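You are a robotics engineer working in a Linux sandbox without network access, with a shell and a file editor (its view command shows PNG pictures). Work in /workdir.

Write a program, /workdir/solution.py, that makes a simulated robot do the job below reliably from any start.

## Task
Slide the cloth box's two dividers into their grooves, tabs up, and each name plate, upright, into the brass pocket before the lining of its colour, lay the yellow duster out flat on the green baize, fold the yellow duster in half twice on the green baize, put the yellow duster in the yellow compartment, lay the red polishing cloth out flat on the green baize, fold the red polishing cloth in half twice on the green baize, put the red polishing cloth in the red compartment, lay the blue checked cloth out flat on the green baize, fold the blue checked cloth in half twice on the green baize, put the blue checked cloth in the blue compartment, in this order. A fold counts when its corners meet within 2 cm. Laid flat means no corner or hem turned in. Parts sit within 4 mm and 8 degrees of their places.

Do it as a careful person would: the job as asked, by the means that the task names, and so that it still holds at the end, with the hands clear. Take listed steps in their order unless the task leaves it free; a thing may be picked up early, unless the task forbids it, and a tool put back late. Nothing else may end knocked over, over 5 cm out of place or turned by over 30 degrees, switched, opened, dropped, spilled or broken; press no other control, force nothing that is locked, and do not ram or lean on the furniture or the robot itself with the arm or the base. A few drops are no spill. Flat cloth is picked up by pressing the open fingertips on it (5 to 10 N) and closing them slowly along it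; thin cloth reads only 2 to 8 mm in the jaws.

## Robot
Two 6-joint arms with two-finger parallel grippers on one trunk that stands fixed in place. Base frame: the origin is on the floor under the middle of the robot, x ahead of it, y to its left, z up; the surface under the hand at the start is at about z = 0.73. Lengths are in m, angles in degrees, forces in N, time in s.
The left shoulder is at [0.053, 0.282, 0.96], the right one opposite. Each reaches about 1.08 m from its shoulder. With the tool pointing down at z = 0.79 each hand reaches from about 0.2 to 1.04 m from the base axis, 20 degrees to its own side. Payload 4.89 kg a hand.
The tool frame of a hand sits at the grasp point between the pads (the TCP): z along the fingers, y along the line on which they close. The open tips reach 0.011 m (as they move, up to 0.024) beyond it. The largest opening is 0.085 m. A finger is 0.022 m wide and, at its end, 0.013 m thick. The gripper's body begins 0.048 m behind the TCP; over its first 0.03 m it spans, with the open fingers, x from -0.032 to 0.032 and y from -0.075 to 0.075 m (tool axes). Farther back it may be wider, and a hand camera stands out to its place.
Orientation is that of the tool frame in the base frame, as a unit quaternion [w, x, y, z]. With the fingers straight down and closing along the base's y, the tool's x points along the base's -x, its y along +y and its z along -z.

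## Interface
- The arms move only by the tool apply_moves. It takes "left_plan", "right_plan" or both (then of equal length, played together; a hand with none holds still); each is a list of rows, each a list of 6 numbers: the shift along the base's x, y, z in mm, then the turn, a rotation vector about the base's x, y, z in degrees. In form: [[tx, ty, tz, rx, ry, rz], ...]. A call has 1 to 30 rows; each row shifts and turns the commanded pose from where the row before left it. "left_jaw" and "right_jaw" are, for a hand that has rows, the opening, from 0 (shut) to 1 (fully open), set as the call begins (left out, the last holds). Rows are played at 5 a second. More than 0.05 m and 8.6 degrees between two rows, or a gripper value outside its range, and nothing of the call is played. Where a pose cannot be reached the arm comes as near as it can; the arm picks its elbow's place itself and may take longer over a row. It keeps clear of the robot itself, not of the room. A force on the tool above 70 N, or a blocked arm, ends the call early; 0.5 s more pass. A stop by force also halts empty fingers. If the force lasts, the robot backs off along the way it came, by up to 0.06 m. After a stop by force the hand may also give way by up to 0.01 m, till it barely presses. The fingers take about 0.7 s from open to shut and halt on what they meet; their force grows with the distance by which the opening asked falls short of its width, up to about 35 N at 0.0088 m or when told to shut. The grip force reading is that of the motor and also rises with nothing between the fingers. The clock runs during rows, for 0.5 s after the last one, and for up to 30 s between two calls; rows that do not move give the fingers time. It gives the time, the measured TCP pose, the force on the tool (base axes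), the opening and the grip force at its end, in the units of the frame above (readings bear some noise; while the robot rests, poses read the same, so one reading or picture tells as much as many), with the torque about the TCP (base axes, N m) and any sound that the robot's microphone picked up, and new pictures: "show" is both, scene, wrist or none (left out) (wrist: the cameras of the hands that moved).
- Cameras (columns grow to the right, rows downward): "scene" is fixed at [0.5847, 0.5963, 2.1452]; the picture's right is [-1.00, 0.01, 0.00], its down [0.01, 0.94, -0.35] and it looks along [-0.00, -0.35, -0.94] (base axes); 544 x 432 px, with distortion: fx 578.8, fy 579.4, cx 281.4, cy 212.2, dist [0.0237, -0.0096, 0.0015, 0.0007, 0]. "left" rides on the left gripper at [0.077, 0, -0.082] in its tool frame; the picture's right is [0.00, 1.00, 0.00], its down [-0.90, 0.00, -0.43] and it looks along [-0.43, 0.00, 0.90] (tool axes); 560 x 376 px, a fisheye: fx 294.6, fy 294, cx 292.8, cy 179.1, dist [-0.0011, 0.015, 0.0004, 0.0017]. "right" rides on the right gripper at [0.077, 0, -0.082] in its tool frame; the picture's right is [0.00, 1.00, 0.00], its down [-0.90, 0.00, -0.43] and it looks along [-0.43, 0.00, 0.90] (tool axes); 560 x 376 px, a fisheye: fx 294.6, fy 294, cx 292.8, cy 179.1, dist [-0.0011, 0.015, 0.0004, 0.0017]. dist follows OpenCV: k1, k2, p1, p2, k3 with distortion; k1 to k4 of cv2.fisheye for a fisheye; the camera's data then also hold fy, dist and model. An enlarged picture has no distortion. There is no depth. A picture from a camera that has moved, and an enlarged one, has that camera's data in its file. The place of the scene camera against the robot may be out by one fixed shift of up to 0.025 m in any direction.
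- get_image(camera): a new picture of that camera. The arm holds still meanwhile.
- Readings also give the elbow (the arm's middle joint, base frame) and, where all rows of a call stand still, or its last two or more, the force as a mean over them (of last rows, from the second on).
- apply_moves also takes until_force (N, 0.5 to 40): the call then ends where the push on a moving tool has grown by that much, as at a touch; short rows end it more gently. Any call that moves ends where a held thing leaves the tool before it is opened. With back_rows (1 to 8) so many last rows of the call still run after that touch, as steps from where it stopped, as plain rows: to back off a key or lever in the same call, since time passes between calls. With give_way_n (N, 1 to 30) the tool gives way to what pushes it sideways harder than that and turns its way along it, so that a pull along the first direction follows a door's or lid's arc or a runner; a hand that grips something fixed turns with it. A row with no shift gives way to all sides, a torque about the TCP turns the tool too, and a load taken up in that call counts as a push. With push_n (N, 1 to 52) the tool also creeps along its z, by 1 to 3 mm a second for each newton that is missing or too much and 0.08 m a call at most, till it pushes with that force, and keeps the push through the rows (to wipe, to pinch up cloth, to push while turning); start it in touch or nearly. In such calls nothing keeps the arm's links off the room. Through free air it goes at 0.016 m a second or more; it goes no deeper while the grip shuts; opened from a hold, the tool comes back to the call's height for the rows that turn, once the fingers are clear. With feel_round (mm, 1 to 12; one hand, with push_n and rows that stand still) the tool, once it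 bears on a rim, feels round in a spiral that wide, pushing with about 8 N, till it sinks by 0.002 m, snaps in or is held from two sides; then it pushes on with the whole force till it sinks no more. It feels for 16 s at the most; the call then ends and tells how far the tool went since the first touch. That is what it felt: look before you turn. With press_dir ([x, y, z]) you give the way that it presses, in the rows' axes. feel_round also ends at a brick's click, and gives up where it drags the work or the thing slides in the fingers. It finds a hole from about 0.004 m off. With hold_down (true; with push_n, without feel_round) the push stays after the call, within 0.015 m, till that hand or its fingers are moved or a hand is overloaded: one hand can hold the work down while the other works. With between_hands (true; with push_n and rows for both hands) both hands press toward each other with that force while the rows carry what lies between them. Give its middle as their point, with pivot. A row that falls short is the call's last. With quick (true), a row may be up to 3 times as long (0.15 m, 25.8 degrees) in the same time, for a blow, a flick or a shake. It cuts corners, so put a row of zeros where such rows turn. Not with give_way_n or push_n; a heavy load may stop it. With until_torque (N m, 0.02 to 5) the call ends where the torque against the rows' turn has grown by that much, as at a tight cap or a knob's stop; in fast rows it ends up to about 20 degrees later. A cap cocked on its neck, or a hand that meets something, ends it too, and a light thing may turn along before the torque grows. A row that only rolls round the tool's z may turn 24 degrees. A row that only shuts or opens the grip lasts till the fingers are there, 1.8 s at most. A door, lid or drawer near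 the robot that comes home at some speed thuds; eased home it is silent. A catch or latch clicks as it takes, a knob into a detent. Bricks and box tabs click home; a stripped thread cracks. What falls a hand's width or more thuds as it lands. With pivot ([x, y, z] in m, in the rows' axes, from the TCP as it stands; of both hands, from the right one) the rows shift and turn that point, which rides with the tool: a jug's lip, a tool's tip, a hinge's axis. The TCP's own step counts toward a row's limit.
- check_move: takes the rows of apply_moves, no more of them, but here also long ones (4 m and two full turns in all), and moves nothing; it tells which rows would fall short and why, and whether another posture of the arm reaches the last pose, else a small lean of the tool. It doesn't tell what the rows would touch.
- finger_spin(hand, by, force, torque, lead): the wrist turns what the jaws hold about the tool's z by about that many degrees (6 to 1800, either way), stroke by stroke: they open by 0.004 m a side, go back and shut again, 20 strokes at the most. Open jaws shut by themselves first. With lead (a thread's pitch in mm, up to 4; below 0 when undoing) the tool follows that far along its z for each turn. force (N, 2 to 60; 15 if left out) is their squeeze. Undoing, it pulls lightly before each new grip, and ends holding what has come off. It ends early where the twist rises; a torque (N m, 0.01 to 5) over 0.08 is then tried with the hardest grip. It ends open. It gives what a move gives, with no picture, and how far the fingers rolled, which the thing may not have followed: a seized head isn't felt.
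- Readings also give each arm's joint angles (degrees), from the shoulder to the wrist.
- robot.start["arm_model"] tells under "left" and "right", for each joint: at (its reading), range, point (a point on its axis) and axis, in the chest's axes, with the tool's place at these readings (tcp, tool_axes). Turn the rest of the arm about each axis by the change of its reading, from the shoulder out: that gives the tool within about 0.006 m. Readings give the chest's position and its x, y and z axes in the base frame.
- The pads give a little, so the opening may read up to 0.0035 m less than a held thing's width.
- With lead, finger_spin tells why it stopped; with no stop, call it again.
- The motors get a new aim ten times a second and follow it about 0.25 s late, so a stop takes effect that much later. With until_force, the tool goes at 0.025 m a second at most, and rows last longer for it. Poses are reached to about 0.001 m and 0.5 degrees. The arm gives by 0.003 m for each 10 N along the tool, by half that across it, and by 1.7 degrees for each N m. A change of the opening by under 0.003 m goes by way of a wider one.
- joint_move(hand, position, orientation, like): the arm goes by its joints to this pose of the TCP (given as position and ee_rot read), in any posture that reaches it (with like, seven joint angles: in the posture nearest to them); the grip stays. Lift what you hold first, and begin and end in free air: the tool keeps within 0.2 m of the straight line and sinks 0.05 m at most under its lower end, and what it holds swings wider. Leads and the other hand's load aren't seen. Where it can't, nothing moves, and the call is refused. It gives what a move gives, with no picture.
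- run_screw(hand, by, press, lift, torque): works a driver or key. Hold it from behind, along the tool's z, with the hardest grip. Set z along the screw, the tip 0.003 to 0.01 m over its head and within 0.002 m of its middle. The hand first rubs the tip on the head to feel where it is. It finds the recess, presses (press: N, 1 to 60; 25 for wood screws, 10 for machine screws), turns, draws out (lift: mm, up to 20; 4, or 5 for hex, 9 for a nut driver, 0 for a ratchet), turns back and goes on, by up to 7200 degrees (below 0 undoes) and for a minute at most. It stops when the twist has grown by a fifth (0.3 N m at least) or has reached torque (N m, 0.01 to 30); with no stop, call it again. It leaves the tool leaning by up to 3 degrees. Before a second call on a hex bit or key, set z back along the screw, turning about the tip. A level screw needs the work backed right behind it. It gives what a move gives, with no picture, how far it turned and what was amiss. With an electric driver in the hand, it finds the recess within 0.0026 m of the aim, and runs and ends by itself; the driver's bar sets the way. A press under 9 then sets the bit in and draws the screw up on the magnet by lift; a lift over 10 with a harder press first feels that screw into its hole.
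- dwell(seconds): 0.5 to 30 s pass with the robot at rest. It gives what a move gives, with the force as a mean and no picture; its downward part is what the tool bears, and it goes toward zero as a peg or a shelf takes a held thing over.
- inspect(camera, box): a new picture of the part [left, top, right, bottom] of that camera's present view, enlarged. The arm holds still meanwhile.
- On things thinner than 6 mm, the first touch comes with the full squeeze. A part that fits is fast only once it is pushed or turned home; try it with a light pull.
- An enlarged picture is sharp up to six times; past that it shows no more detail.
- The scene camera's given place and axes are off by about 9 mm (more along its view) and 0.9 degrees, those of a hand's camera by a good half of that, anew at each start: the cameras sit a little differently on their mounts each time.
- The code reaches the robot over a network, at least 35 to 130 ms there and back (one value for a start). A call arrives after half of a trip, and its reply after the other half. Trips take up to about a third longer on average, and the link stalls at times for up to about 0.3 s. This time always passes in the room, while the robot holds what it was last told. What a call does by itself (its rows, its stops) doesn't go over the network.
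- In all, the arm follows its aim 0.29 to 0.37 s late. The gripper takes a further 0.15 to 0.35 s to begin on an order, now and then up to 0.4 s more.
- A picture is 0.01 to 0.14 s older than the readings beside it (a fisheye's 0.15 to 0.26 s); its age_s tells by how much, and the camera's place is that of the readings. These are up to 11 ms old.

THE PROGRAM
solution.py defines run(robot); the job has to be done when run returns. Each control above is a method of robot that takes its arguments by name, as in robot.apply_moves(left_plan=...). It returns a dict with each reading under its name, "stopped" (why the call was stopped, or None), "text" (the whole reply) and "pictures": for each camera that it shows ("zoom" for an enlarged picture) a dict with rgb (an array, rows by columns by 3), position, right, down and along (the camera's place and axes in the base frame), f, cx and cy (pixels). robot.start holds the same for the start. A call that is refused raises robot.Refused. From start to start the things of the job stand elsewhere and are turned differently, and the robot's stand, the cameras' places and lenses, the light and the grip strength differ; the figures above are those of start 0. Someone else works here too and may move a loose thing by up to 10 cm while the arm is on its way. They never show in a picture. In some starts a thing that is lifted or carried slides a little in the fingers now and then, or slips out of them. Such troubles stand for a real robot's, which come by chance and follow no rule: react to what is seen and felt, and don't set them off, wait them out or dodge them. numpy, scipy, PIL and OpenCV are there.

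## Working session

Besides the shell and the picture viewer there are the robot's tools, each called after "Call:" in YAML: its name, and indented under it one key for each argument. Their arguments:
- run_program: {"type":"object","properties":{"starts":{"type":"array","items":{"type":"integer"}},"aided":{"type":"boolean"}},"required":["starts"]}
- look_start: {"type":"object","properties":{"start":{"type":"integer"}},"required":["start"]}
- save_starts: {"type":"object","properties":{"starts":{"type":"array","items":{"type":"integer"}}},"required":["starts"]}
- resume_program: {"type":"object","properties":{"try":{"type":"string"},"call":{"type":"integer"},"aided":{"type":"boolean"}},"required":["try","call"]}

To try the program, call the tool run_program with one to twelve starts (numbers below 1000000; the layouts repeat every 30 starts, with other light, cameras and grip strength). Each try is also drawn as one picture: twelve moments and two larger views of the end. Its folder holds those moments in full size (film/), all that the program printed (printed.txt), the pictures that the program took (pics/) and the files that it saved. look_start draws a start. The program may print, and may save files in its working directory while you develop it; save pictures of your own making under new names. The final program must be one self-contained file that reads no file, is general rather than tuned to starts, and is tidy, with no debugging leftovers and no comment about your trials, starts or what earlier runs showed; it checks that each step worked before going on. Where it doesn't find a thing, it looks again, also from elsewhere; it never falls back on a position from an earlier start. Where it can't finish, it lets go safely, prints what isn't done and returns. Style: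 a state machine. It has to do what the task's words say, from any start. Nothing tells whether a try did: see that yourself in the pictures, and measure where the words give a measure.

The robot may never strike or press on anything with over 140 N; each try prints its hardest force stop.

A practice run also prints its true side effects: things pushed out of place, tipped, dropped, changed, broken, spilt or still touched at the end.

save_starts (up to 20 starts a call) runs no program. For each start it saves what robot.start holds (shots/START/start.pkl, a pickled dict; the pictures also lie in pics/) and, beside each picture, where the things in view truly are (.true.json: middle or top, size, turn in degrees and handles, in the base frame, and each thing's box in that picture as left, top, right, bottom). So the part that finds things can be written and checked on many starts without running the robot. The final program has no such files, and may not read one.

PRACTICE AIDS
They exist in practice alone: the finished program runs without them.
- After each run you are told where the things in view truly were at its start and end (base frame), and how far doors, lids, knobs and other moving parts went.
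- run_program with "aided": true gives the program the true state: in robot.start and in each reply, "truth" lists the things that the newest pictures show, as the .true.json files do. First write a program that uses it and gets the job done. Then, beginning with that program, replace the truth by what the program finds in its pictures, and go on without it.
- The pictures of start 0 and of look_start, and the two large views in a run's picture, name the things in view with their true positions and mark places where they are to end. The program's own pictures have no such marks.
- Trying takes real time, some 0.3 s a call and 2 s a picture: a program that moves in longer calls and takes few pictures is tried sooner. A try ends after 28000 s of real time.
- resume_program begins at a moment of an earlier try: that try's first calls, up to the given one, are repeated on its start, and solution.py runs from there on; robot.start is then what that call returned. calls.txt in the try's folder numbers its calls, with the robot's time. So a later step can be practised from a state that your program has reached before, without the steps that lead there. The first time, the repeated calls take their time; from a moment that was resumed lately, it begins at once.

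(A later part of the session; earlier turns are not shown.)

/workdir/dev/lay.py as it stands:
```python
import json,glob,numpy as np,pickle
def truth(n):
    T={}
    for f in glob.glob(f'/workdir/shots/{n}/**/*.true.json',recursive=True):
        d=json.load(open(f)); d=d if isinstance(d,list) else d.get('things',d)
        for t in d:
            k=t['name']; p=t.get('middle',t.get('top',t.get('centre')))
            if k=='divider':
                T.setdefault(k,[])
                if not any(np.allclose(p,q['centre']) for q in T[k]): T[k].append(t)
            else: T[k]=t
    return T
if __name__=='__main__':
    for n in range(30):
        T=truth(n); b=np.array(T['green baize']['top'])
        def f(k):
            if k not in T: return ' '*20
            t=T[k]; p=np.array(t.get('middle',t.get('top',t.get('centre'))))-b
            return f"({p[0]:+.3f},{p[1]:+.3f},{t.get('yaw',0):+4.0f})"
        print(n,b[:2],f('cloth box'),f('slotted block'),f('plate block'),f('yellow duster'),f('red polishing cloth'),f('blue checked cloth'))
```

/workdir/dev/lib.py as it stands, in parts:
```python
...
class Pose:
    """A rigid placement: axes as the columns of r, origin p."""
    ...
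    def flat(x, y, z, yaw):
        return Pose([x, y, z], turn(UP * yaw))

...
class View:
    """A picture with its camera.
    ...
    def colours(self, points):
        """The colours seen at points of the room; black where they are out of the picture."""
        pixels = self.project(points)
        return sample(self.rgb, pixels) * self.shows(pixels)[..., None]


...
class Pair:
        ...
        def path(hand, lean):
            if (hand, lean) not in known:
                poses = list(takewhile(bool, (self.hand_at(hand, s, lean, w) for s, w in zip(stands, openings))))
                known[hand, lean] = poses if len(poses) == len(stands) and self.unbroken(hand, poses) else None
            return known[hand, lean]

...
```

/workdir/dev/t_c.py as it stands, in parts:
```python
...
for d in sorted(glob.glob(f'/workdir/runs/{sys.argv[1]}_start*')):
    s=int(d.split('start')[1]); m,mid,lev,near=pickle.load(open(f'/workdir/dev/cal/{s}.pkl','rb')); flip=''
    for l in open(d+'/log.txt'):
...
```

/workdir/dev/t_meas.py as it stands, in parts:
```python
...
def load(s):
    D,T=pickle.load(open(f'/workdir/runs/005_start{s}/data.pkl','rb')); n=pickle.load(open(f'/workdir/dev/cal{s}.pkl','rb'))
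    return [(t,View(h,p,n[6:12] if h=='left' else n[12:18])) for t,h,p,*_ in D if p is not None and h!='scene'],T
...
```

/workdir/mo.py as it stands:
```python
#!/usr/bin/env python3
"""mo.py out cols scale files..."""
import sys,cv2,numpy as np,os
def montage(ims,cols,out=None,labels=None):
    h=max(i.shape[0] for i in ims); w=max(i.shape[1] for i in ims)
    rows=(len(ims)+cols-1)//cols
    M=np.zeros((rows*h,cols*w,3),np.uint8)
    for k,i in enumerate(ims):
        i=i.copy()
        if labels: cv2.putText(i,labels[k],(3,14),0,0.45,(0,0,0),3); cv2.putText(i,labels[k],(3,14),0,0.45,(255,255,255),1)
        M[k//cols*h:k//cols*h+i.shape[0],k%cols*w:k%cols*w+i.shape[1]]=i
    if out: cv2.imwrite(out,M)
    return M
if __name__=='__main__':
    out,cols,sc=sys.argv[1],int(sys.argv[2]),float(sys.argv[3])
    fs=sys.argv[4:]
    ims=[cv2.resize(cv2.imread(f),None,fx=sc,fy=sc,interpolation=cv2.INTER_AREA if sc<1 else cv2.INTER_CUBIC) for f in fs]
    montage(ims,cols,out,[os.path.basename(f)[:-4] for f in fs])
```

```bash
cd /workdir; ls runs/005_start0 runs/005_start0/pics | head -60; cat exp/e5.py; python3 -c "
import sys; sys.path.insert(0,'dev')
from lay import truth
T=truth(0)
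for k,v in T.items(): print(k,v)
"; python3 dev/lay.py
```

```text
runs/005_start0:
calls.txt
data.pkl
film.png
log.txt
printed.txt
solution.py
def run(robot):
    body,table=setup(robot)
    colour='yellow'; h1,h2='left','right'; off={h1:90}
    heap(body,table,h1,colour,table.at(-0.04,0.36))
    take_tail(body,table,h2,colour,off,'lay1')
    lay_two(body,table,off,'lay2')
    body.stay([h1],1,jaw=0.04); body.shift({h1:0.1*UP})
    take_tail(body,table,h1,colour,off,'lay2')
    lay_two(body,table,off,'lay3')
    body.look(h1); body.look(h2)
    body.stay(HANDS,1,jaw=0.03); body.shift({h:0.1*UP for h in HANDS})
    table.send({h2:None})
    v=top_view(body,table,h1,'lay3'); o,area=outline(v,table,colour); dbg('area',area)
cloth box {'name': 'cloth box', 'centre': [0.885, -0.061, 0.755], 'size': [0.538, 0.205, 0.05], 'yaw': -91.0, 'tilt': 0, 'foot_top_z': [0.73, 0.78], 'box': [-3, 224, 267, 353]}
divider [{'name': 'divider', 'centre': [0.816, -0.378, 0.768], 'size': [0.006, 0.174, 0.066], 'yaw': -88.0, 'tilt': 0, 'foot_top_z': [0.735, 0.801], 'box': [175, 55, 238, 70]}, {'name': 'divider', 'centre': [0.818, -0.422, 0.768], 'size': [0.006, 0.174, 0.066], 'yaw': -88.0, 'tilt': 0, 'foot_top_z': [0.735, 0.801], 'box': [175, 42, 238, 57]}]
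red name plate {'name': 'red name plate', 'centre': [0.58, -0.386, 0.766], 'size': [0.07, 0.004, 0.064], 'yaw': -109.0, 'tilt': 0, 'foot_top_z': [0.734, 0.798], 'box': [-51, 132, -33, 154]}
yellow name plate {'name': 'yellow name plate', 'centre': [0.625, -0.402, 0.766], 'size': [0.07, 0.004, 0.064], 'yaw': -109.0, 'tilt': 0, 'foot_top_z': [0.734, 0.798], 'box': [-51, 155, -30, 179]}
blue name plate {'name': 'blue name plate', 'centre': [0.535, -0.37, 0.766], 'size': [0.07, 0.004, 0.064], 'yaw': -109.0, 'tilt': 0, 'foot_top_z': [0.734, 0.798], 'box': [-49, 112, -36, 127]}
yellow duster {'name': 'yellow duster', 'centre': [0.57, 0.346, 0.747], 'corners': [[0.481, 0.345, 0.739], [0.613, 0.244, 0.731], [0.634, 0.4, 0.742], [0.531, 0.436, 0.731]], 'top_z': 0.784, 'box': [281, 19, 449, 162]}
green baize {'name': 'green baize', 'top': [0.618, 0.04, 0.73], 'size': [0.35, 0.305], 'yaw': -90.0}
yellow compartment {'name': 'yellow compartment', 'top': [0.892, -0.061, 0.736], 'size': [0.17, 0.175], 'yaw': -91.0}
red polishing cloth {'name': 'red polishing cloth', 'centre': [0.835, 0.399, 0.746], 'corners': [[0.736, 0.488, 0.74], [0.785, 0.297, 0.731], [0.934, 0.335, 0.733], [0.858, 0.473, 0.737]], 'top_z': 0.777, 'box': [319, 207, 451, 324]}
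red compartment {'name': 'red compartment', 'top': [0.897, 0.115, 0.736], 'size': [0.17, 0.175], 'yaw': -91.0}
blue checked cloth {'name': 'blue checked cloth', 'centre': [0.592, -0.246, 0.744], 'corners': [[0.489, -0.289, 0.731], [0.686, -0.292, 0.734], [0.711, -0.264, 0.733], [0.461, -0.217, 0.737]], 'top_z': 0.776, 'box': [-35, 45, 32, 199]}
blue compartment {'name': 'blue compartment', 'top': [0.888, -0.237, 0.736], 'size': [0.17, 0.175], 'yaw': -91.0}
plate block {'name': 'plate block', 'centre': [0.58, -0.386, 0.74], 'size': [0.09, 0.14, 0.02], 'yaw': -109.0, 'tilt': 0, 'foot_top_z': [0.73, 0.75], 'box': [-51, 90, -12, 178]}
slotted block {'name': 'slotted block', 'centre': [0.817, -0.4, 0.74], 'size': [0.08, 0.2, 0.02], 'yaw': -88.0, 'tilt': 0, 'foot_top_z': [0.73, 0.75], 'box': [-31, 197, 17, 276]}
0 [0.618 0.04 ] (+0.267,-0.101, -91) (+0.199,-0.440, -88) (-0.038,-0.426,-109) (-0.048,+0.306,  +0) (+0.217,+0.359,  +0) (-0.026,-0.286,  +0)
1 [ 0.618 -0.11 ] (+0.268,-0.084, -89)                      (-0.038,-0.420, -99) (-0.018,+0.382,  +0) (+0.230,+0.349,  +0) (+0.021,-0.300,  +0)
2 [ 0.568 -0.06 ] (+0.262,-0.079, -88) (+0.198,-0.445, -87) (-0.046,-0.413,-104) (-0.078,+0.404,  +0) (+0.232,+0.382,  +0) (-0.005,-0.271,  +0)
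3 [0.467 0.34 ] (+0.270,-0.064, -90) (+0.146,-0.412, -96) (-0.057,-0.453, -92) (-0.029,+0.359,  +0) (+0.228,+0.326,  +0) (+0.011,-0.301,  +0)
4 [0.517 0.09 ] (+0.271,-0.064, -91) (+0.151,-0.420,-101) (-0.065,-0.399, -79) (-0.060,+0.410,  +0) (+0.221,+0.322,  +0) (-0.006,-0.280,  +0)
5 [0.518 0.09 ] (+0.266,-0.097, -91) (+0.186,-0.452, -92) (-0.019,-0.399, -89) (-0.020,+0.390,  +0) (+0.252,+0.383,  +0) (-0.004,-0.286,  +0)
6 [ 0.518 -0.06 ] (+0.267,-0.102, -90) (+0.183,-0.447, -84) (-0.010,-0.383, -92) (+0.009,+0.303,  +0) (+0.247,+0.329,  +0) (+0.002,-0.284,  +0)
7 [0.667 0.04 ] (+0.239,-0.099, +91) (+0.141,-0.447, -91) (-0.059,-0.410, -94) (-0.044,+0.348,  +0) (+0.243,+0.345,  +0) (-0.013,-0.259,  +0)
8 [0.518 0.09 ] (+0.265,-0.090, -90) (+0.137,-0.429, -92) (-0.060,-0.437,-102) (-0.037,+0.401,  +0) (+0.223,+0.311,  +0) (+0.023,-0.262,  +0)
9 [0.567 0.04 ] (+0.277,-0.096, -90) (+0.174,-0.430, -92) (-0.072,-0.420, -99) (-0.020,+0.358,  +0) (+0.242,+0.386,  +0) (-0.008,-0.277,  +0)
10 [0.518 0.09 ] (+0.271,-0.060, -89) (+0.137,-0.393, -94) (-0.080,-0.451, -88) (-0.056,+0.353,  +0) (+0.260,+0.392,  +0) (-0.019,-0.274,  +0)
11 [ 0.467 -0.06 ] (+0.260,-0.084, -89) (+0.158,-0.431, -87) (-0.064,-0.401, -73) (-0.034,+0.406,  +0) (+0.225,+0.299,  +0) (-0.013,-0.277,  +0)
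12 [ 0.518 -0.06 ] (+0.257,-0.075, -91) (+0.211,-0.429,-100) (-0.024,-0.394,-122) (-0.024,+0.325,  +0) (+0.269,+0.344,  +0) (+0.004,-0.289,  +0)
13 [ 0.618 -0.01 ] (+0.263,-0.088, -89) (+0.216,-0.459, -91) (-0.018,-0.385,-104) (-0.044,+0.342,  +0) (+0.217,+0.381,  +0) (+0.023,-0.272,  +0)
14 [ 0.568 -0.16 ] (+0.259,-0.087, -91) (+0.146,-0.438, -96) (-0.065,-0.388, -76) (-0.036,+0.394,  +0) (+0.236,+0.308,  +0) (-0.011,-0.275,  +0)
15 [ 0.518 -0.01 ] (+0.268,-0.090, -90) (+0.175,-0.450, -85) (-0.027,-0.401, -85) (-0.059,+0.368,  +0) (+0.261,+0.328,  +0) (+0.019,-0.277,  +0)
16 [ 0.618 -0.01 ] (+0.233,-0.027, +90) (+0.163,-0.436, -92) (-0.073,-0.375, -95) (-0.040,+0.402,  +0) (+0.229,+0.371,  +0) (-0.014,-0.259,  +0)
17 [ 0.618 -0.11 ] (+0.275,-0.085, -90) (+0.146,-0.426, -90) (-0.051,-0.401, -97) (-0.055,+0.386,  +0) (+0.234,+0.321,  +0) (-0.006,-0.292,  +0)
18 [ 0.617 -0.01 ] (+0.269,-0.082, -91) (+0.182,-0.446, -82) (-0.035,-0.418, -78) (-0.018,+0.374,  +0) (+0.221,+0.379,  +0) (+0.033,-0.316,  +0)
19 [ 0.668 -0.06 ] (+0.262,-0.076, -89) (+0.210,-0.416, -97) (-0.036,-0.432, -68) (-0.029,+0.339,  +0) (+0.241,+0.345,  +0) (+0.028,-0.284,  +0)
20 [ 0.618 -0.01 ] (+0.266,-0.090, -92) (+0.184,-0.440, -92) (-0.017,-0.434, -94) (-0.062,+0.345,  +0) (+0.245,+0.345,  +0) (-0.002,-0.312,  +0)
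21 [0.618 0.04 ] (+0.264,-0.069, -92)                      (-0.051,-0.423, -63) (-0.029,+0.364,  +0) (+0.244,+0.382,  +0) (-0.028,-0.285,  +0)
22 [ 0.518 -0.06 ] (+0.264,-0.071, -92) (+0.144,-0.421, -93) (-0.064,-0.425, -75) (-0.014,+0.390,  +0) (+0.235,+0.385,  +0) (-0.022,-0.299,  +0)
23 [ 0.518 -0.06 ] (+0.256,-0.071, -92) (+0.146,-0.438,-103) (-0.056,-0.438, -80) (+0.006,+0.327,  +0) (+0.251,+0.387,  +0) (-0.018,-0.258,  +0)
24 [ 0.568 -0.01 ] (+0.265,-0.090, -90)                      (-0.039,-0.395, -75) (-0.040,+0.340,  +0) (+0.254,+0.331,  +0) (+0.010,-0.270,  +0)
25 [0.517 0.04 ] (+0.254,-0.049, -95) (+0.141,-0.427, -83) (-0.070,-0.442,-100) (-0.032,+0.388,  +0) (+0.212,+0.382,  +0) (-0.013,-0.259,  +0)
26 [ 0.568 -0.26 ] (+0.260,-0.074, -93) (+0.182,-0.441, -93) (-0.045,-0.401, -62) (-0.067,+0.342,  +0) (+0.229,+0.347,  +0) (+0.010,-0.272,  +0)
27 [ 0.618 -0.01 ] (+0.265,-0.062, -88) (+0.222,-0.437, -83) (+0.018,-0.410, -55) (-0.066,+0.407,  +0) (+0.218,+0.327,  +0) (+0.016,-0.287,  +0)
28 [ 0.517 -0.01 ] (+0.243,-0.073, -84) (+0.219,-0.442, -91) (+0.023,-0.429, -96) (-0.033,+0.415,  +0) (+0.223,+0.364,  +0) (-0.013,-0.259,  +0)
29 [ 0.517 -0.01 ] (+0.272,-0.072, -90) (+0.137,-0.420, -95) (-0.069,-0.451, -91) (-0.048,+0.339,  +0) (+0.255,+0.356,  +0) (-0.013,-0.298,  +0)ls: cannot access 'runs/005_start0/pics': No such file or directory
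```

```bash
cd /workdir; python3 -c "
import pickle,numpy as np,cv2
for s in (0,7):
    d=pickle.load(open(f'runs/005_start{s}/data.pkl','rb'))
    print(type(d), len(d))
    for x in (d.items() if isinstance(d,dict) else d):
        print(type(x), [type(y) for y in x], x[0] if isinstance(x[0],str) else '')
"; sed -n '/^def run/,$p' runs/005_start0/solution.py; cat dev/vz.py dev/t_meas.py | head -60
```

```text
<class 'tuple'> 2
<class 'list'> [<class 'tuple'>, <class 'tuple'>, <class 'tuple'>, <class 'tuple'>, <class 'tuple'>, <class 'tuple'>, <class 'tuple'>, <class 'tuple'>, <class 'tuple'>, <class 'tuple'>, <class 'tuple'>, <class 'tuple'>, <class 'tuple'>, <class 'tuple'>, <class 'tuple'>, <class 'tuple'>, <class 'tuple'>, <class 'tuple'>, <class 'tuple'>, <class 'tuple'>, <class 'tuple'>, <class 'tuple'>, <class 'tuple'>, <class 'tuple'>, <class 'tuple'>, <class 'tuple'>, <class 'tuple'>, <class 'tuple'>, <class 'tuple'>, <class 'tuple'>, <class 'tuple'>, <class 'tuple'>, <class 'tuple'>, <class 'tuple'>, <class 'tuple'>, <class 'tuple'>, <class 'tuple'>, <class 'tuple'>, <class 'tuple'>, <class 'tuple'>, <class 'tuple'>, <class 'tuple'>, <class 'tuple'>, <class 'tuple'>] 
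def run(robot):
    sys.stdout=open('log.txt','w')
    x=X(robot); bz=np.array(x.T['green baize']['top']); D=[]
    def shot(h,tag,box=None):
        p=x.pic(h,box); D.append((tag,h,p,dict(x.r),x.p.get(h),x.R.get(h)))
    def aim(h,target,dist,yaw,lean,az):
        # camera axis leaned from vertical by lean toward az
        R=ori(yaw); R=R*Rot.from_euler('y',25.5,degrees=True)
        a=np.radians(az); R=Rot.from_rotvec(np.array([np.sin(a),-np.cos(a),0])*lean,degrees=True)*R
        ax=R.apply([-0.43,0,0.903]); cam=np.array(target)-ax*dist
        x.go(h,cam-R.apply([0.077,0,-0.082]),R,hold=2)
    for h,o,sg in (('left','right',1),('right','left',-1)):
        x.go(o,bz+[-0.05,-0.45*sg,0.3],ori(0))
        for k,(d,yaw,lean,az,off) in enumerate([(0.40,0,0,0,0.08),(0.30,0,25,0,0.05),(0.33,80,15,80,0.05),(0.36,-80,15,-80,0.05),(0.25,-40,30,-40,0.03),(0.25,40,30,40,0.03),(0.30,150,20,150,0.05)]):
            a=np.radians(yaw)
            if k==6: yaw*=-sg; az=yaw; a=np.radians(yaw)
            aim(h,bz+off*np.array([np.cos(a),np.sin(a),0]),d,yaw,lean,az); shot(h,'cal')
            if k==0: shot(h,'calz',[130,0,450,240])
        x.go(h,bz+[0,0,0.2],ori(0))
        x.go(h,bz+[0,0,0.03],jaw=0); x.by(h,[0,0,-0.015],until_force=3,v=2); x.go(h,hold=4); D.append(('touch',h,None,dict(x.r),None,None))
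        x.by(h,[0,0,0.2],jaw=0.085)
    b=np.array(x.T['yellow compartment']['top']); h='right'
    x.go('left',bz+[-0.05,0.45,0.3],ori(0))
    for dy in (-0.088,0.088):
        x.go(h,b+[-0.02,dy,0.13],ori(0),hold=2); shot(h,'box'); shot(h,'boxz',[220,0,360,110]); shot(h,'boxz',[220,170,360,310])
    x.go(h,b+[-0.04,0,0.11],ori(0),hold=2); shot(h,'box'); shot(h,'boxz',[200,20,390,140])
    x.go(h,b+[-0.12,0,0.09],ori(0,20,0),hold=2); shot(h,'box'); shot(h,'boxz',[200,60,390,240])
    x.go(h,b+[-0.05,0,0.13],ori(-90),hold=2); shot(h,'box')
    x.go(h,b+[-0.05,0,0.13],ori(90),hold=2); shot(h,'box')
    x.go(h,bz+[0,0,0.25],ori(0,50,0),hold=2); shot(h,'wall')
    x.go(h,bz+[0,-0.25,0.30],ori(0,70,0),hold=2); shot(h,'wall')
    x.go(h,bz+[0.15,-0.2,0.30],ori(90,60,90),hold=2); shot(h,'wall')
    for n,yaws in (('slotted block',(0,-90)),('plate block',(0,-90,-170))):
        if n not in x.T: continue
        p=np.array(x.T[n]['centre'])
        for yaw in yaws:
            x.go(h,p+[0,0,0.16],ori(yaw),hold=2); shot(h,n); shot(h,n+'z',[150,0,430,250])
    x.go(h,bz+[-0.05,-0.45,0.3],ori(0))
    p=x.look(bz); D.append(('scene','scene',p,dict(x.r),None,None))
    pickle.dump((D,x.T),open('data.pkl','wb'))
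    sys.stdout.flush()
"""vz.py run pattern -> full-size zooms that went into dbg images matching the pattern"""
import sys,cv2,glob,os
sys.path[:0]=['/workdir/dev','/workdir']
from dbg import load_view
from mo import montage
ims=[];lab=[]
for f in sys.argv[3:]:
    d=f.split('/dbg/')[0]; n=int(os.path.basename(f)[:4])
    for k in (n-1,n):
        im=load_view(f'{d}/views/{k:04d}.pkl')[1]['rgb'][...,::-1]; h,w=im.shape[:2]
        im=im[int(h*0.12):int(h*0.75),int(w*0.25):int(w*0.75)]; s=float(sys.argv[2])
        ims.append(cv2.resize(im,(int(s),int(s)),interpolation=cv2.INTER_AREA)); lab.append(d[-2:]+os.path.basename(f)[9:-4])
montage(ims,int(sys.argv[1]),'/workdir/v/a.png',lab)
import sys,pickle,time; sys.path.insert(0,'/workdir/src'); sys.path.insert(0,'/workdir')
from a_geometry import *
from mo import montage
def load(s):
    D,T=pickle.load(open(f'/workdir/runs/005_start{s}/data.pkl','rb')); n=pickle.load(open(f'/workdir/dev/cal{s}.pkl','rb'))
    return [(t,View(h,p,n[6:12] if h=='left' else n[12:18])) for t,h,p,*_ in D if p is not None and h!='scene'],T
def rect(v,F,o,u,w,ur,wr,cell,tick=0.01):
    """image of plane F(o+a*u+b*w); columns a, rows b"""
    a=np.arange(ur[0],ur[1],cell); b=np.arange(wr[0],wr[1],cell)
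    P=np.array(o)+a[None,:,None]*np.array(u)+b[:,None,None]*np.array(w)
    im=v.colours(F(P)); im=np.ascontiguousarray((255*(im/255)**0.8).astype(np.uint8)[...,::-1])
    for t in np.arange(np.ceil(ur[0]/tick)*tick,ur[1],tick):
        x=int(round((t-ur[0])/cell)); cv2.line(im,(x,0),(x,8),(255,255,0)); cv2.putText(im,f'{t*1000:.0f}',(x-8,20),0,.35,(255,255,0))
        for s in np.arange(np.ceil(wr[0]/tick)*tick,wr[1],tick):
            y=int(round((s-wr[0])/cell)); cv2.circle(im,(x,y),1,(255,255,0),-1)
    for s in np.arange(np.ceil(wr[0]/tick)*tick,wr[1],tick):
        y=int(round((s-wr[0])/cell)); cv2.putText(im,f'{s*1000:.0f}',(2,y+4),0,.35,(255,255,0))
    return im
if __name__=='__main__':
    V,T=load(0); c=T['yellow compartment']; B=[v for t,v in V if t[:3]=='box']
    F=Pose.flat(c['top'][0],c['top'][1],0.73,-91.4)
    X,Y,Z=np.eye(3)
    ims=[rect(B[6],F,[0,0,.006],X,Y,(-.28,.28),(-.11,.11),.0003,.02)]
    cv2.imwrite('/workdir/v/a.png',ims[0])
    ims=[rect(B[1],F,[0,0,.05],X,Y,(.06,.12),(-.11,-.07),.0001,.005),rect(B[2],F,[0,0,.05],X,Y,(.06,.12),(.07,.11),.0001,.005),rect(B[2],F,[0,.082,0],X,Z,(.06,.12),(0,.06),.0001,.005),
     rect(B[4],F,[0,0,.05],X,Y,(-.12,-.06),(-.11,-.07),.0001,.005),rect(B[5],F,[0,0,.05],X,Y,(-.12,-.06),(.07,.11),.0001,.005),rect(B[9],F,[0,-.11,0],X,Z,(0,.06),(-.01,.05),.0001,.005)]
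    montage(ims,3,'/workdir/v/b.png')Traceback (most recent call last):
  File "<string>", line 7, in <module>
    print(type(x), [type(y) for y in x], x[0] if isinstance(x[0],str) else '')
                                                            ~^^^
KeyError: 0
```

```bash
cd /workdir; python3 -c "
import pickle,numpy as np,cv2,sys
from mo import montage
D,T=pickle.load(open('runs/005_start0/data.pkl','rb'))
ims=[];lab=[]
for i,(t,h,p,*_) in enumerate(D):
    if p is None or t.startswith(('cal','wall','scene')): continue
    ims.append(cv2.resize(p['rgb'][...,::-1],(560,376),interpolation=cv2.INTER_AREA)); lab.append(f'{i} {t}')
print(len(ims))
montage(ims[:12],3,'v/a.png',lab[:12]); montage(ims[12:],3,'v/b.png',lab[12:])
"
```

```text
22
```

View /workdir/v/a.png

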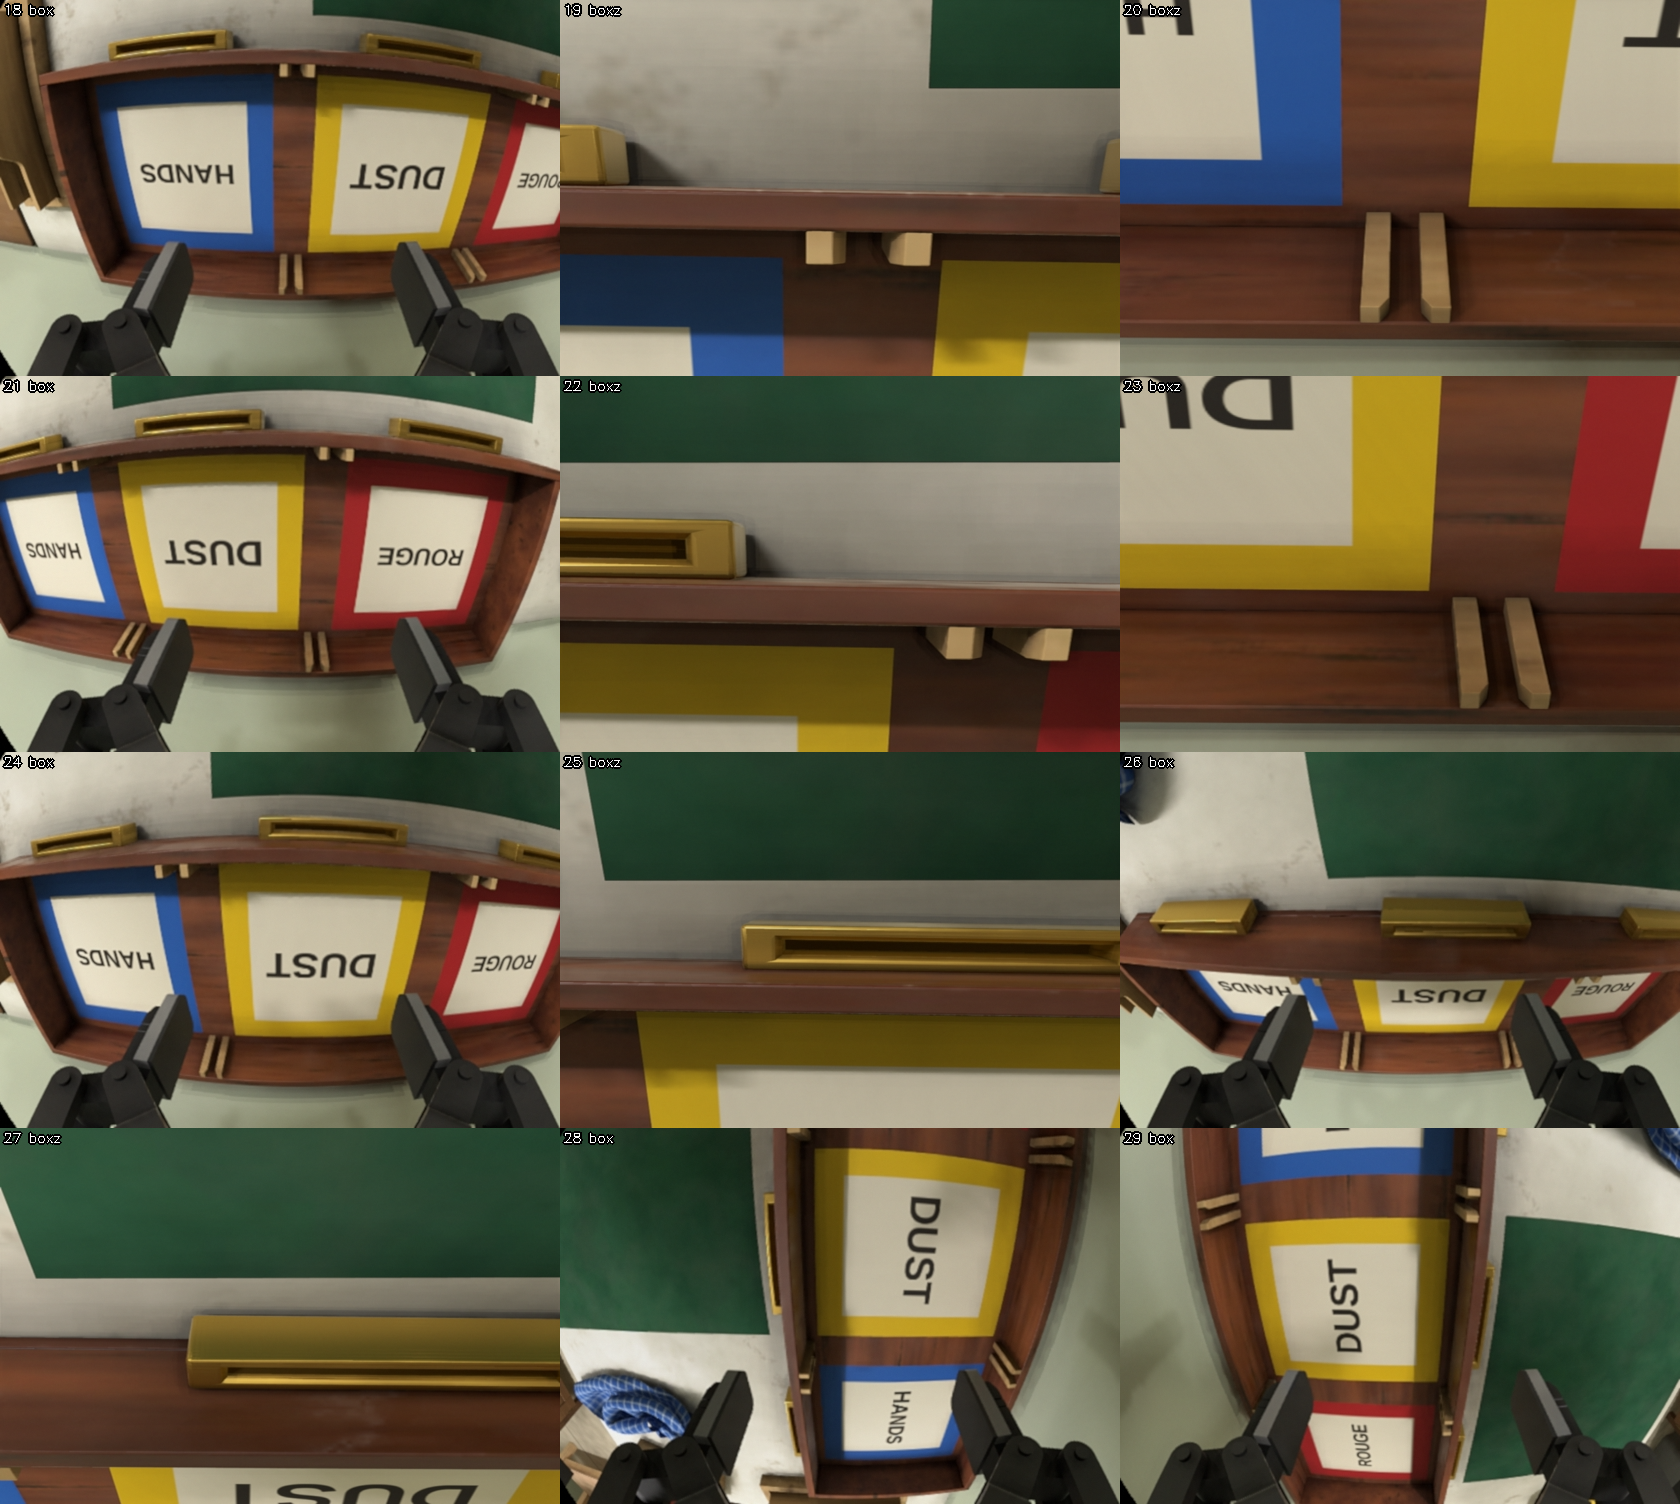

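View /workdir/v/b.png

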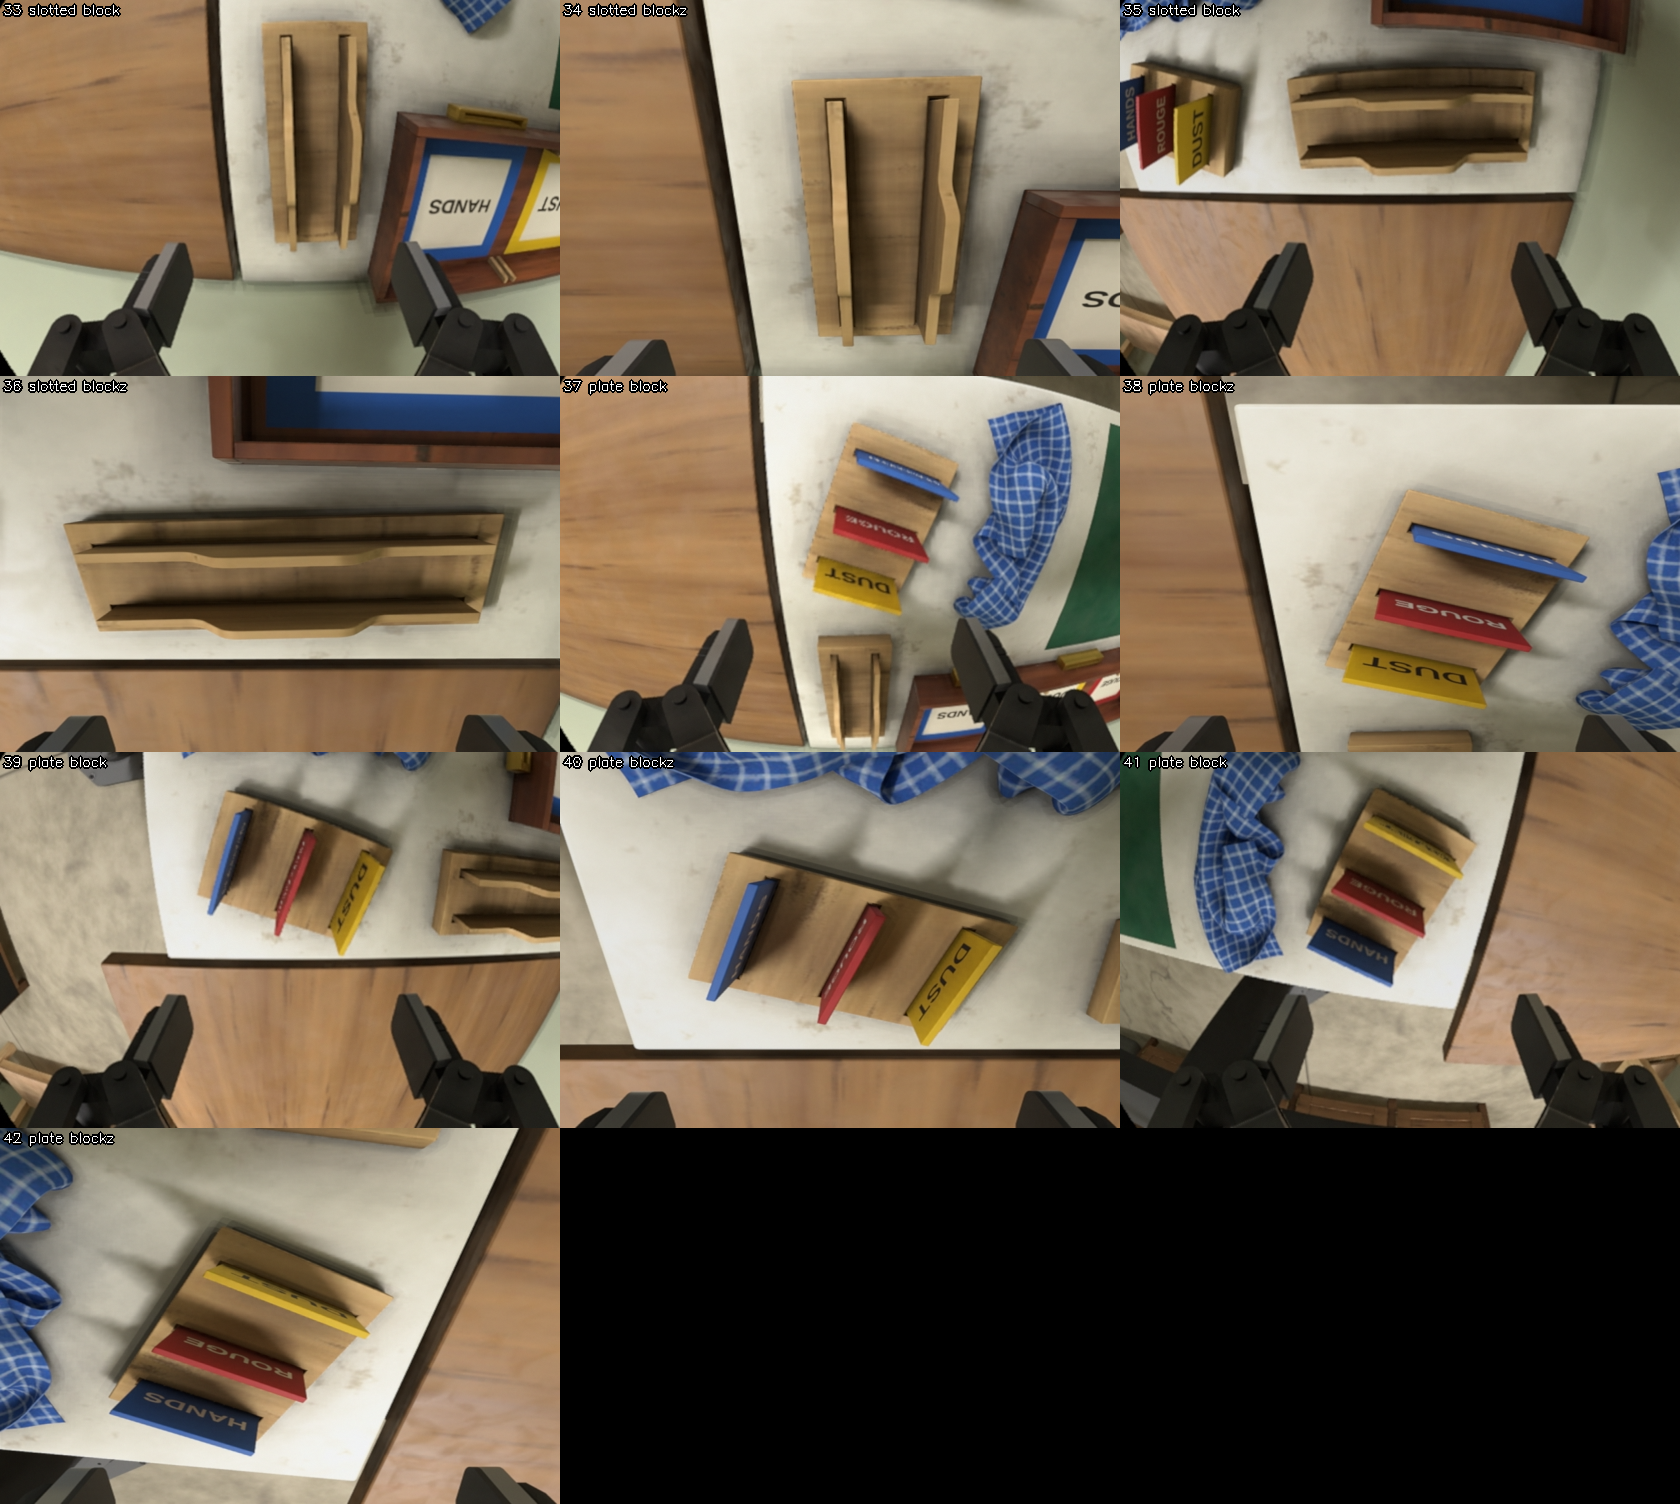

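```bash
cd /workdir; python3 - <<'E'
import sys; sys.path[:0]=['dev','.']
from lay import truth
import numpy as np
for n in range(30):
    T=truth(n); y=np.radians(T['cloth box']['yaw']); ex=np.array([np.cos(y),np.sin(y)])
    c=np.array(T['yellow compartment']['top'][:2])
    o=[round(float((np.array(T[k+' compartment']['top'][:2])-c)@ex),3) for k in ('red','blue') if k+' compartment' in T]
    pb=T['plate block']; y=np.radians(pb['yaw']); ey=np.array([-np.sin(y),np.cos(y)]); ex=np.array([np.cos(y),np.sin(y)])
    p=[(round(float((np.array(T[k+' name plate']['centre'][:2])-pb['centre'][:2])@ey),3),round(float((np.array(T[k+' name plate']['centre'][:2])-pb['centre'][:2])@ex),3),T[k+' name plate']['tilt']) for k in ('blue','red','yellow') if k+' name plate' in T]
    print(n,o,p)
E
python3 - <<'E'
import sys,pickle; sys.path[:0]=['/workdir/dev','/workdir']
from lib import *
from mo import montage
def load(s):
    D,T=pickle.load(open(f'/workdir/runs/005_start{s}/data.pkl','rb')); m=pickle.load(open(f'/workdir/dev/cal/{s}.pkl','rb'))[0]
    return {i:(t,View(h,p,m[h])) for i,(t,h,p,*_) in enumerate(D) if p is not None and h!='scene'},T
def rect(v,F,o,u,w,ur,wr,cell,tick=0.01):
    a=np.arange(ur[0],ur[1],cell); b=np.arange(wr[1],wr[0],-cell)
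    P=np.array(o)+a[None,:,None]*np.array(u)+b[:,None,None]*np.array(w)
    im=v.colours(F(P)); im=np.ascontiguousarray((255*(im/255)**0.8).astype(np.uint8)[...,::-1])
    for t in np.arange(np.ceil(ur[0]/tick)*tick,ur[1],tick):
        x=int(round((t-ur[0])/cell)); cv2.putText(im,f'{t*1000:.0f}',(x-8,12),0,.35,(255,255,0))
        for s in np.arange(np.ceil(wr[0]/tick)*tick,wr[1],tick):
            y=int(round((wr[1]-s)/cell)); cv2.circle(im,(x,y),1,(255,255,0),-1)
    for s in np.arange(np.ceil(wr[0]/tick)*tick,wr[1],tick):
        y=int(round((wr[1]-s)/cell)); cv2.putText(im,f'{s*1000:.0f}',(2,y+4),0,.35,(255,255,0))
    return im
V,T=load(0); X,Y,Z=np.eye(3)
F=Pose.flat(0.817,-0.4,0.735,-88+90)
ims=[rect(V[36][1],F,[0,-0.025,0],X,Z,(-.1,.1),(-.005,.08),.0002,.01),rect(V[36][1],F,[0,0,0.015],X,Y,(-.11,.11),(-.045,.045),.0002,.01)]
montage(ims,1,'/workdir/v/a.png')
E
```

```text
0 [-0.176, 0.176] [(-0.048, -0.0, 0), (0.0, 0.0, 0), (0.048, 0.0, 0)]
1 [-0.176, 0.176] [(-0.048, 0.0, 0), (0.0, 0.0, 0), (0.049, 0.0, 0)]
2 [-0.176, 0.176] [(-0.048, 0.001, 0), (0.0, 0.0, 0), (0.048, 0.001, 0)]
3 [-0.176, 0.176] [(-0.048, -0.0, 0), (0.0, 0.0, 0), (0.048, -0.001, 0)]
4 [-0.176, 0.176] [(-0.048, -0.0, 0), (0.0, 0.0, 0), (0.048, 0.0, 0)]
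5 [-0.176, 0.176] [(-0.048, 0.0, 0), (0.0, 0.0, 0), (0.048, -0.0, 0)]
6 [-0.176, 0.176] [(-0.046, -0.0, 2), (0.0, 0.0, 0), (0.048, -0.001, 0)]
7 [-0.176, 0.176] [(-0.048, 0.0, 0), (0.0, 0.0, 0), (0.048, 0.001, 0)]
8 [-0.176, 0.176] [(-0.048, -0.0, 0), (0.0, 0.0, 0), (0.048, 0.0, 0)]
9 [-0.176, 0.176] [(-0.049, -0.0, 0), (0.0, 0.0, 0), (0.048, -0.0, 0)]
10 [-0.176, 0.176] [(-0.048, 0.0, 0), (0.0, 0.0, 0), (0.048, -0.0, 0)]
11 [-0.176, 0.176] [(-0.048, -0.001, 0), (0.0, 0.0, 0), (0.048, 0.0, 0)]
12 [-0.176, 0.176] [(-0.049, -0.0, 0), (0.0, 0.0, 0), (0.047, 0.0, 0)]
13 [-0.176, 0.176] [(-0.049, -0.0, 0), (0.0, 0.0, 0), (0.047, -0.0, 0)]
14 [-0.176, 0.176] [(-0.047, -0.0, 0), (0.0, 0.0, 0), (0.049, -0.0, 0)]
15 [-0.176, 0.176] [(-0.048, -0.0, 0), (0.0, 0.0, 0), (0.048, 0.0, 0)]
16 [-0.176, 0.176] [(-0.047, 0.0, 0), (0.0, 0.0, 0), (0.048, -0.001, 0)]
17 [-0.176, 0.176] [(-0.047, -0.0, 0), (0.0, 0.0, 0), (0.048, -0.001, 0)]
18 [-0.176, 0.176] [(-0.048, 0.0, 0), (0.0, 0.0, 0), (0.048, -0.0, 0)]
19 [-0.176, 0.176] [(-0.048, 0.0, 0), (0.0, 0.0, 0), (0.048, 0.0, 0)]
20 [-0.176, 0.176] [(-0.047, 0.0, 0), (0.0, 0.0, 0), (0.048, -0.0, 0)]
21 [-0.176, 0.176] [(-0.048, 0.0, 0), (0.0, 0.0, 0), (0.047, -0.001, 0)]
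22 [-0.176, 0.176] [(-0.049, -0.001, 0), (0.0, 0.0, 0), (0.048, -0.001, 0)]
23 [-0.176, 0.175] [(-0.048, -0.0, 0), (0.0, 0.0, 0), (0.048, -0.001, 0)]
24 [-0.176, 0.176] [(-0.048, 0.001, 0), (0.0, 0.0, 0), (0.049, 0.001, 0)]
25 [-0.176, 0.177] [(-0.048, 0.0, 0), (0.0, 0.0, 0), (0.048, 0.001, 0)]
26 [-0.175, 0.176] [(-0.047, -0.0, 0), (0.0, 0.0, 0), (0.048, 0.001, 0)]
27 [-0.176, 0.176] [(-0.048, 0.001, 0), (0.0, 0.0, 0), (0.047, 0.0, 0)]
28 [-0.176, 0.176] [(-0.048, 0.0, 0), (0.0, 0.0, 0), (0.048, -0.0, 0)]
29 [-0.176, 0.176] [(-0.048, -0.0, 0), (0.0, 0.0, 0), (0.048, -0.001, 0)]
```

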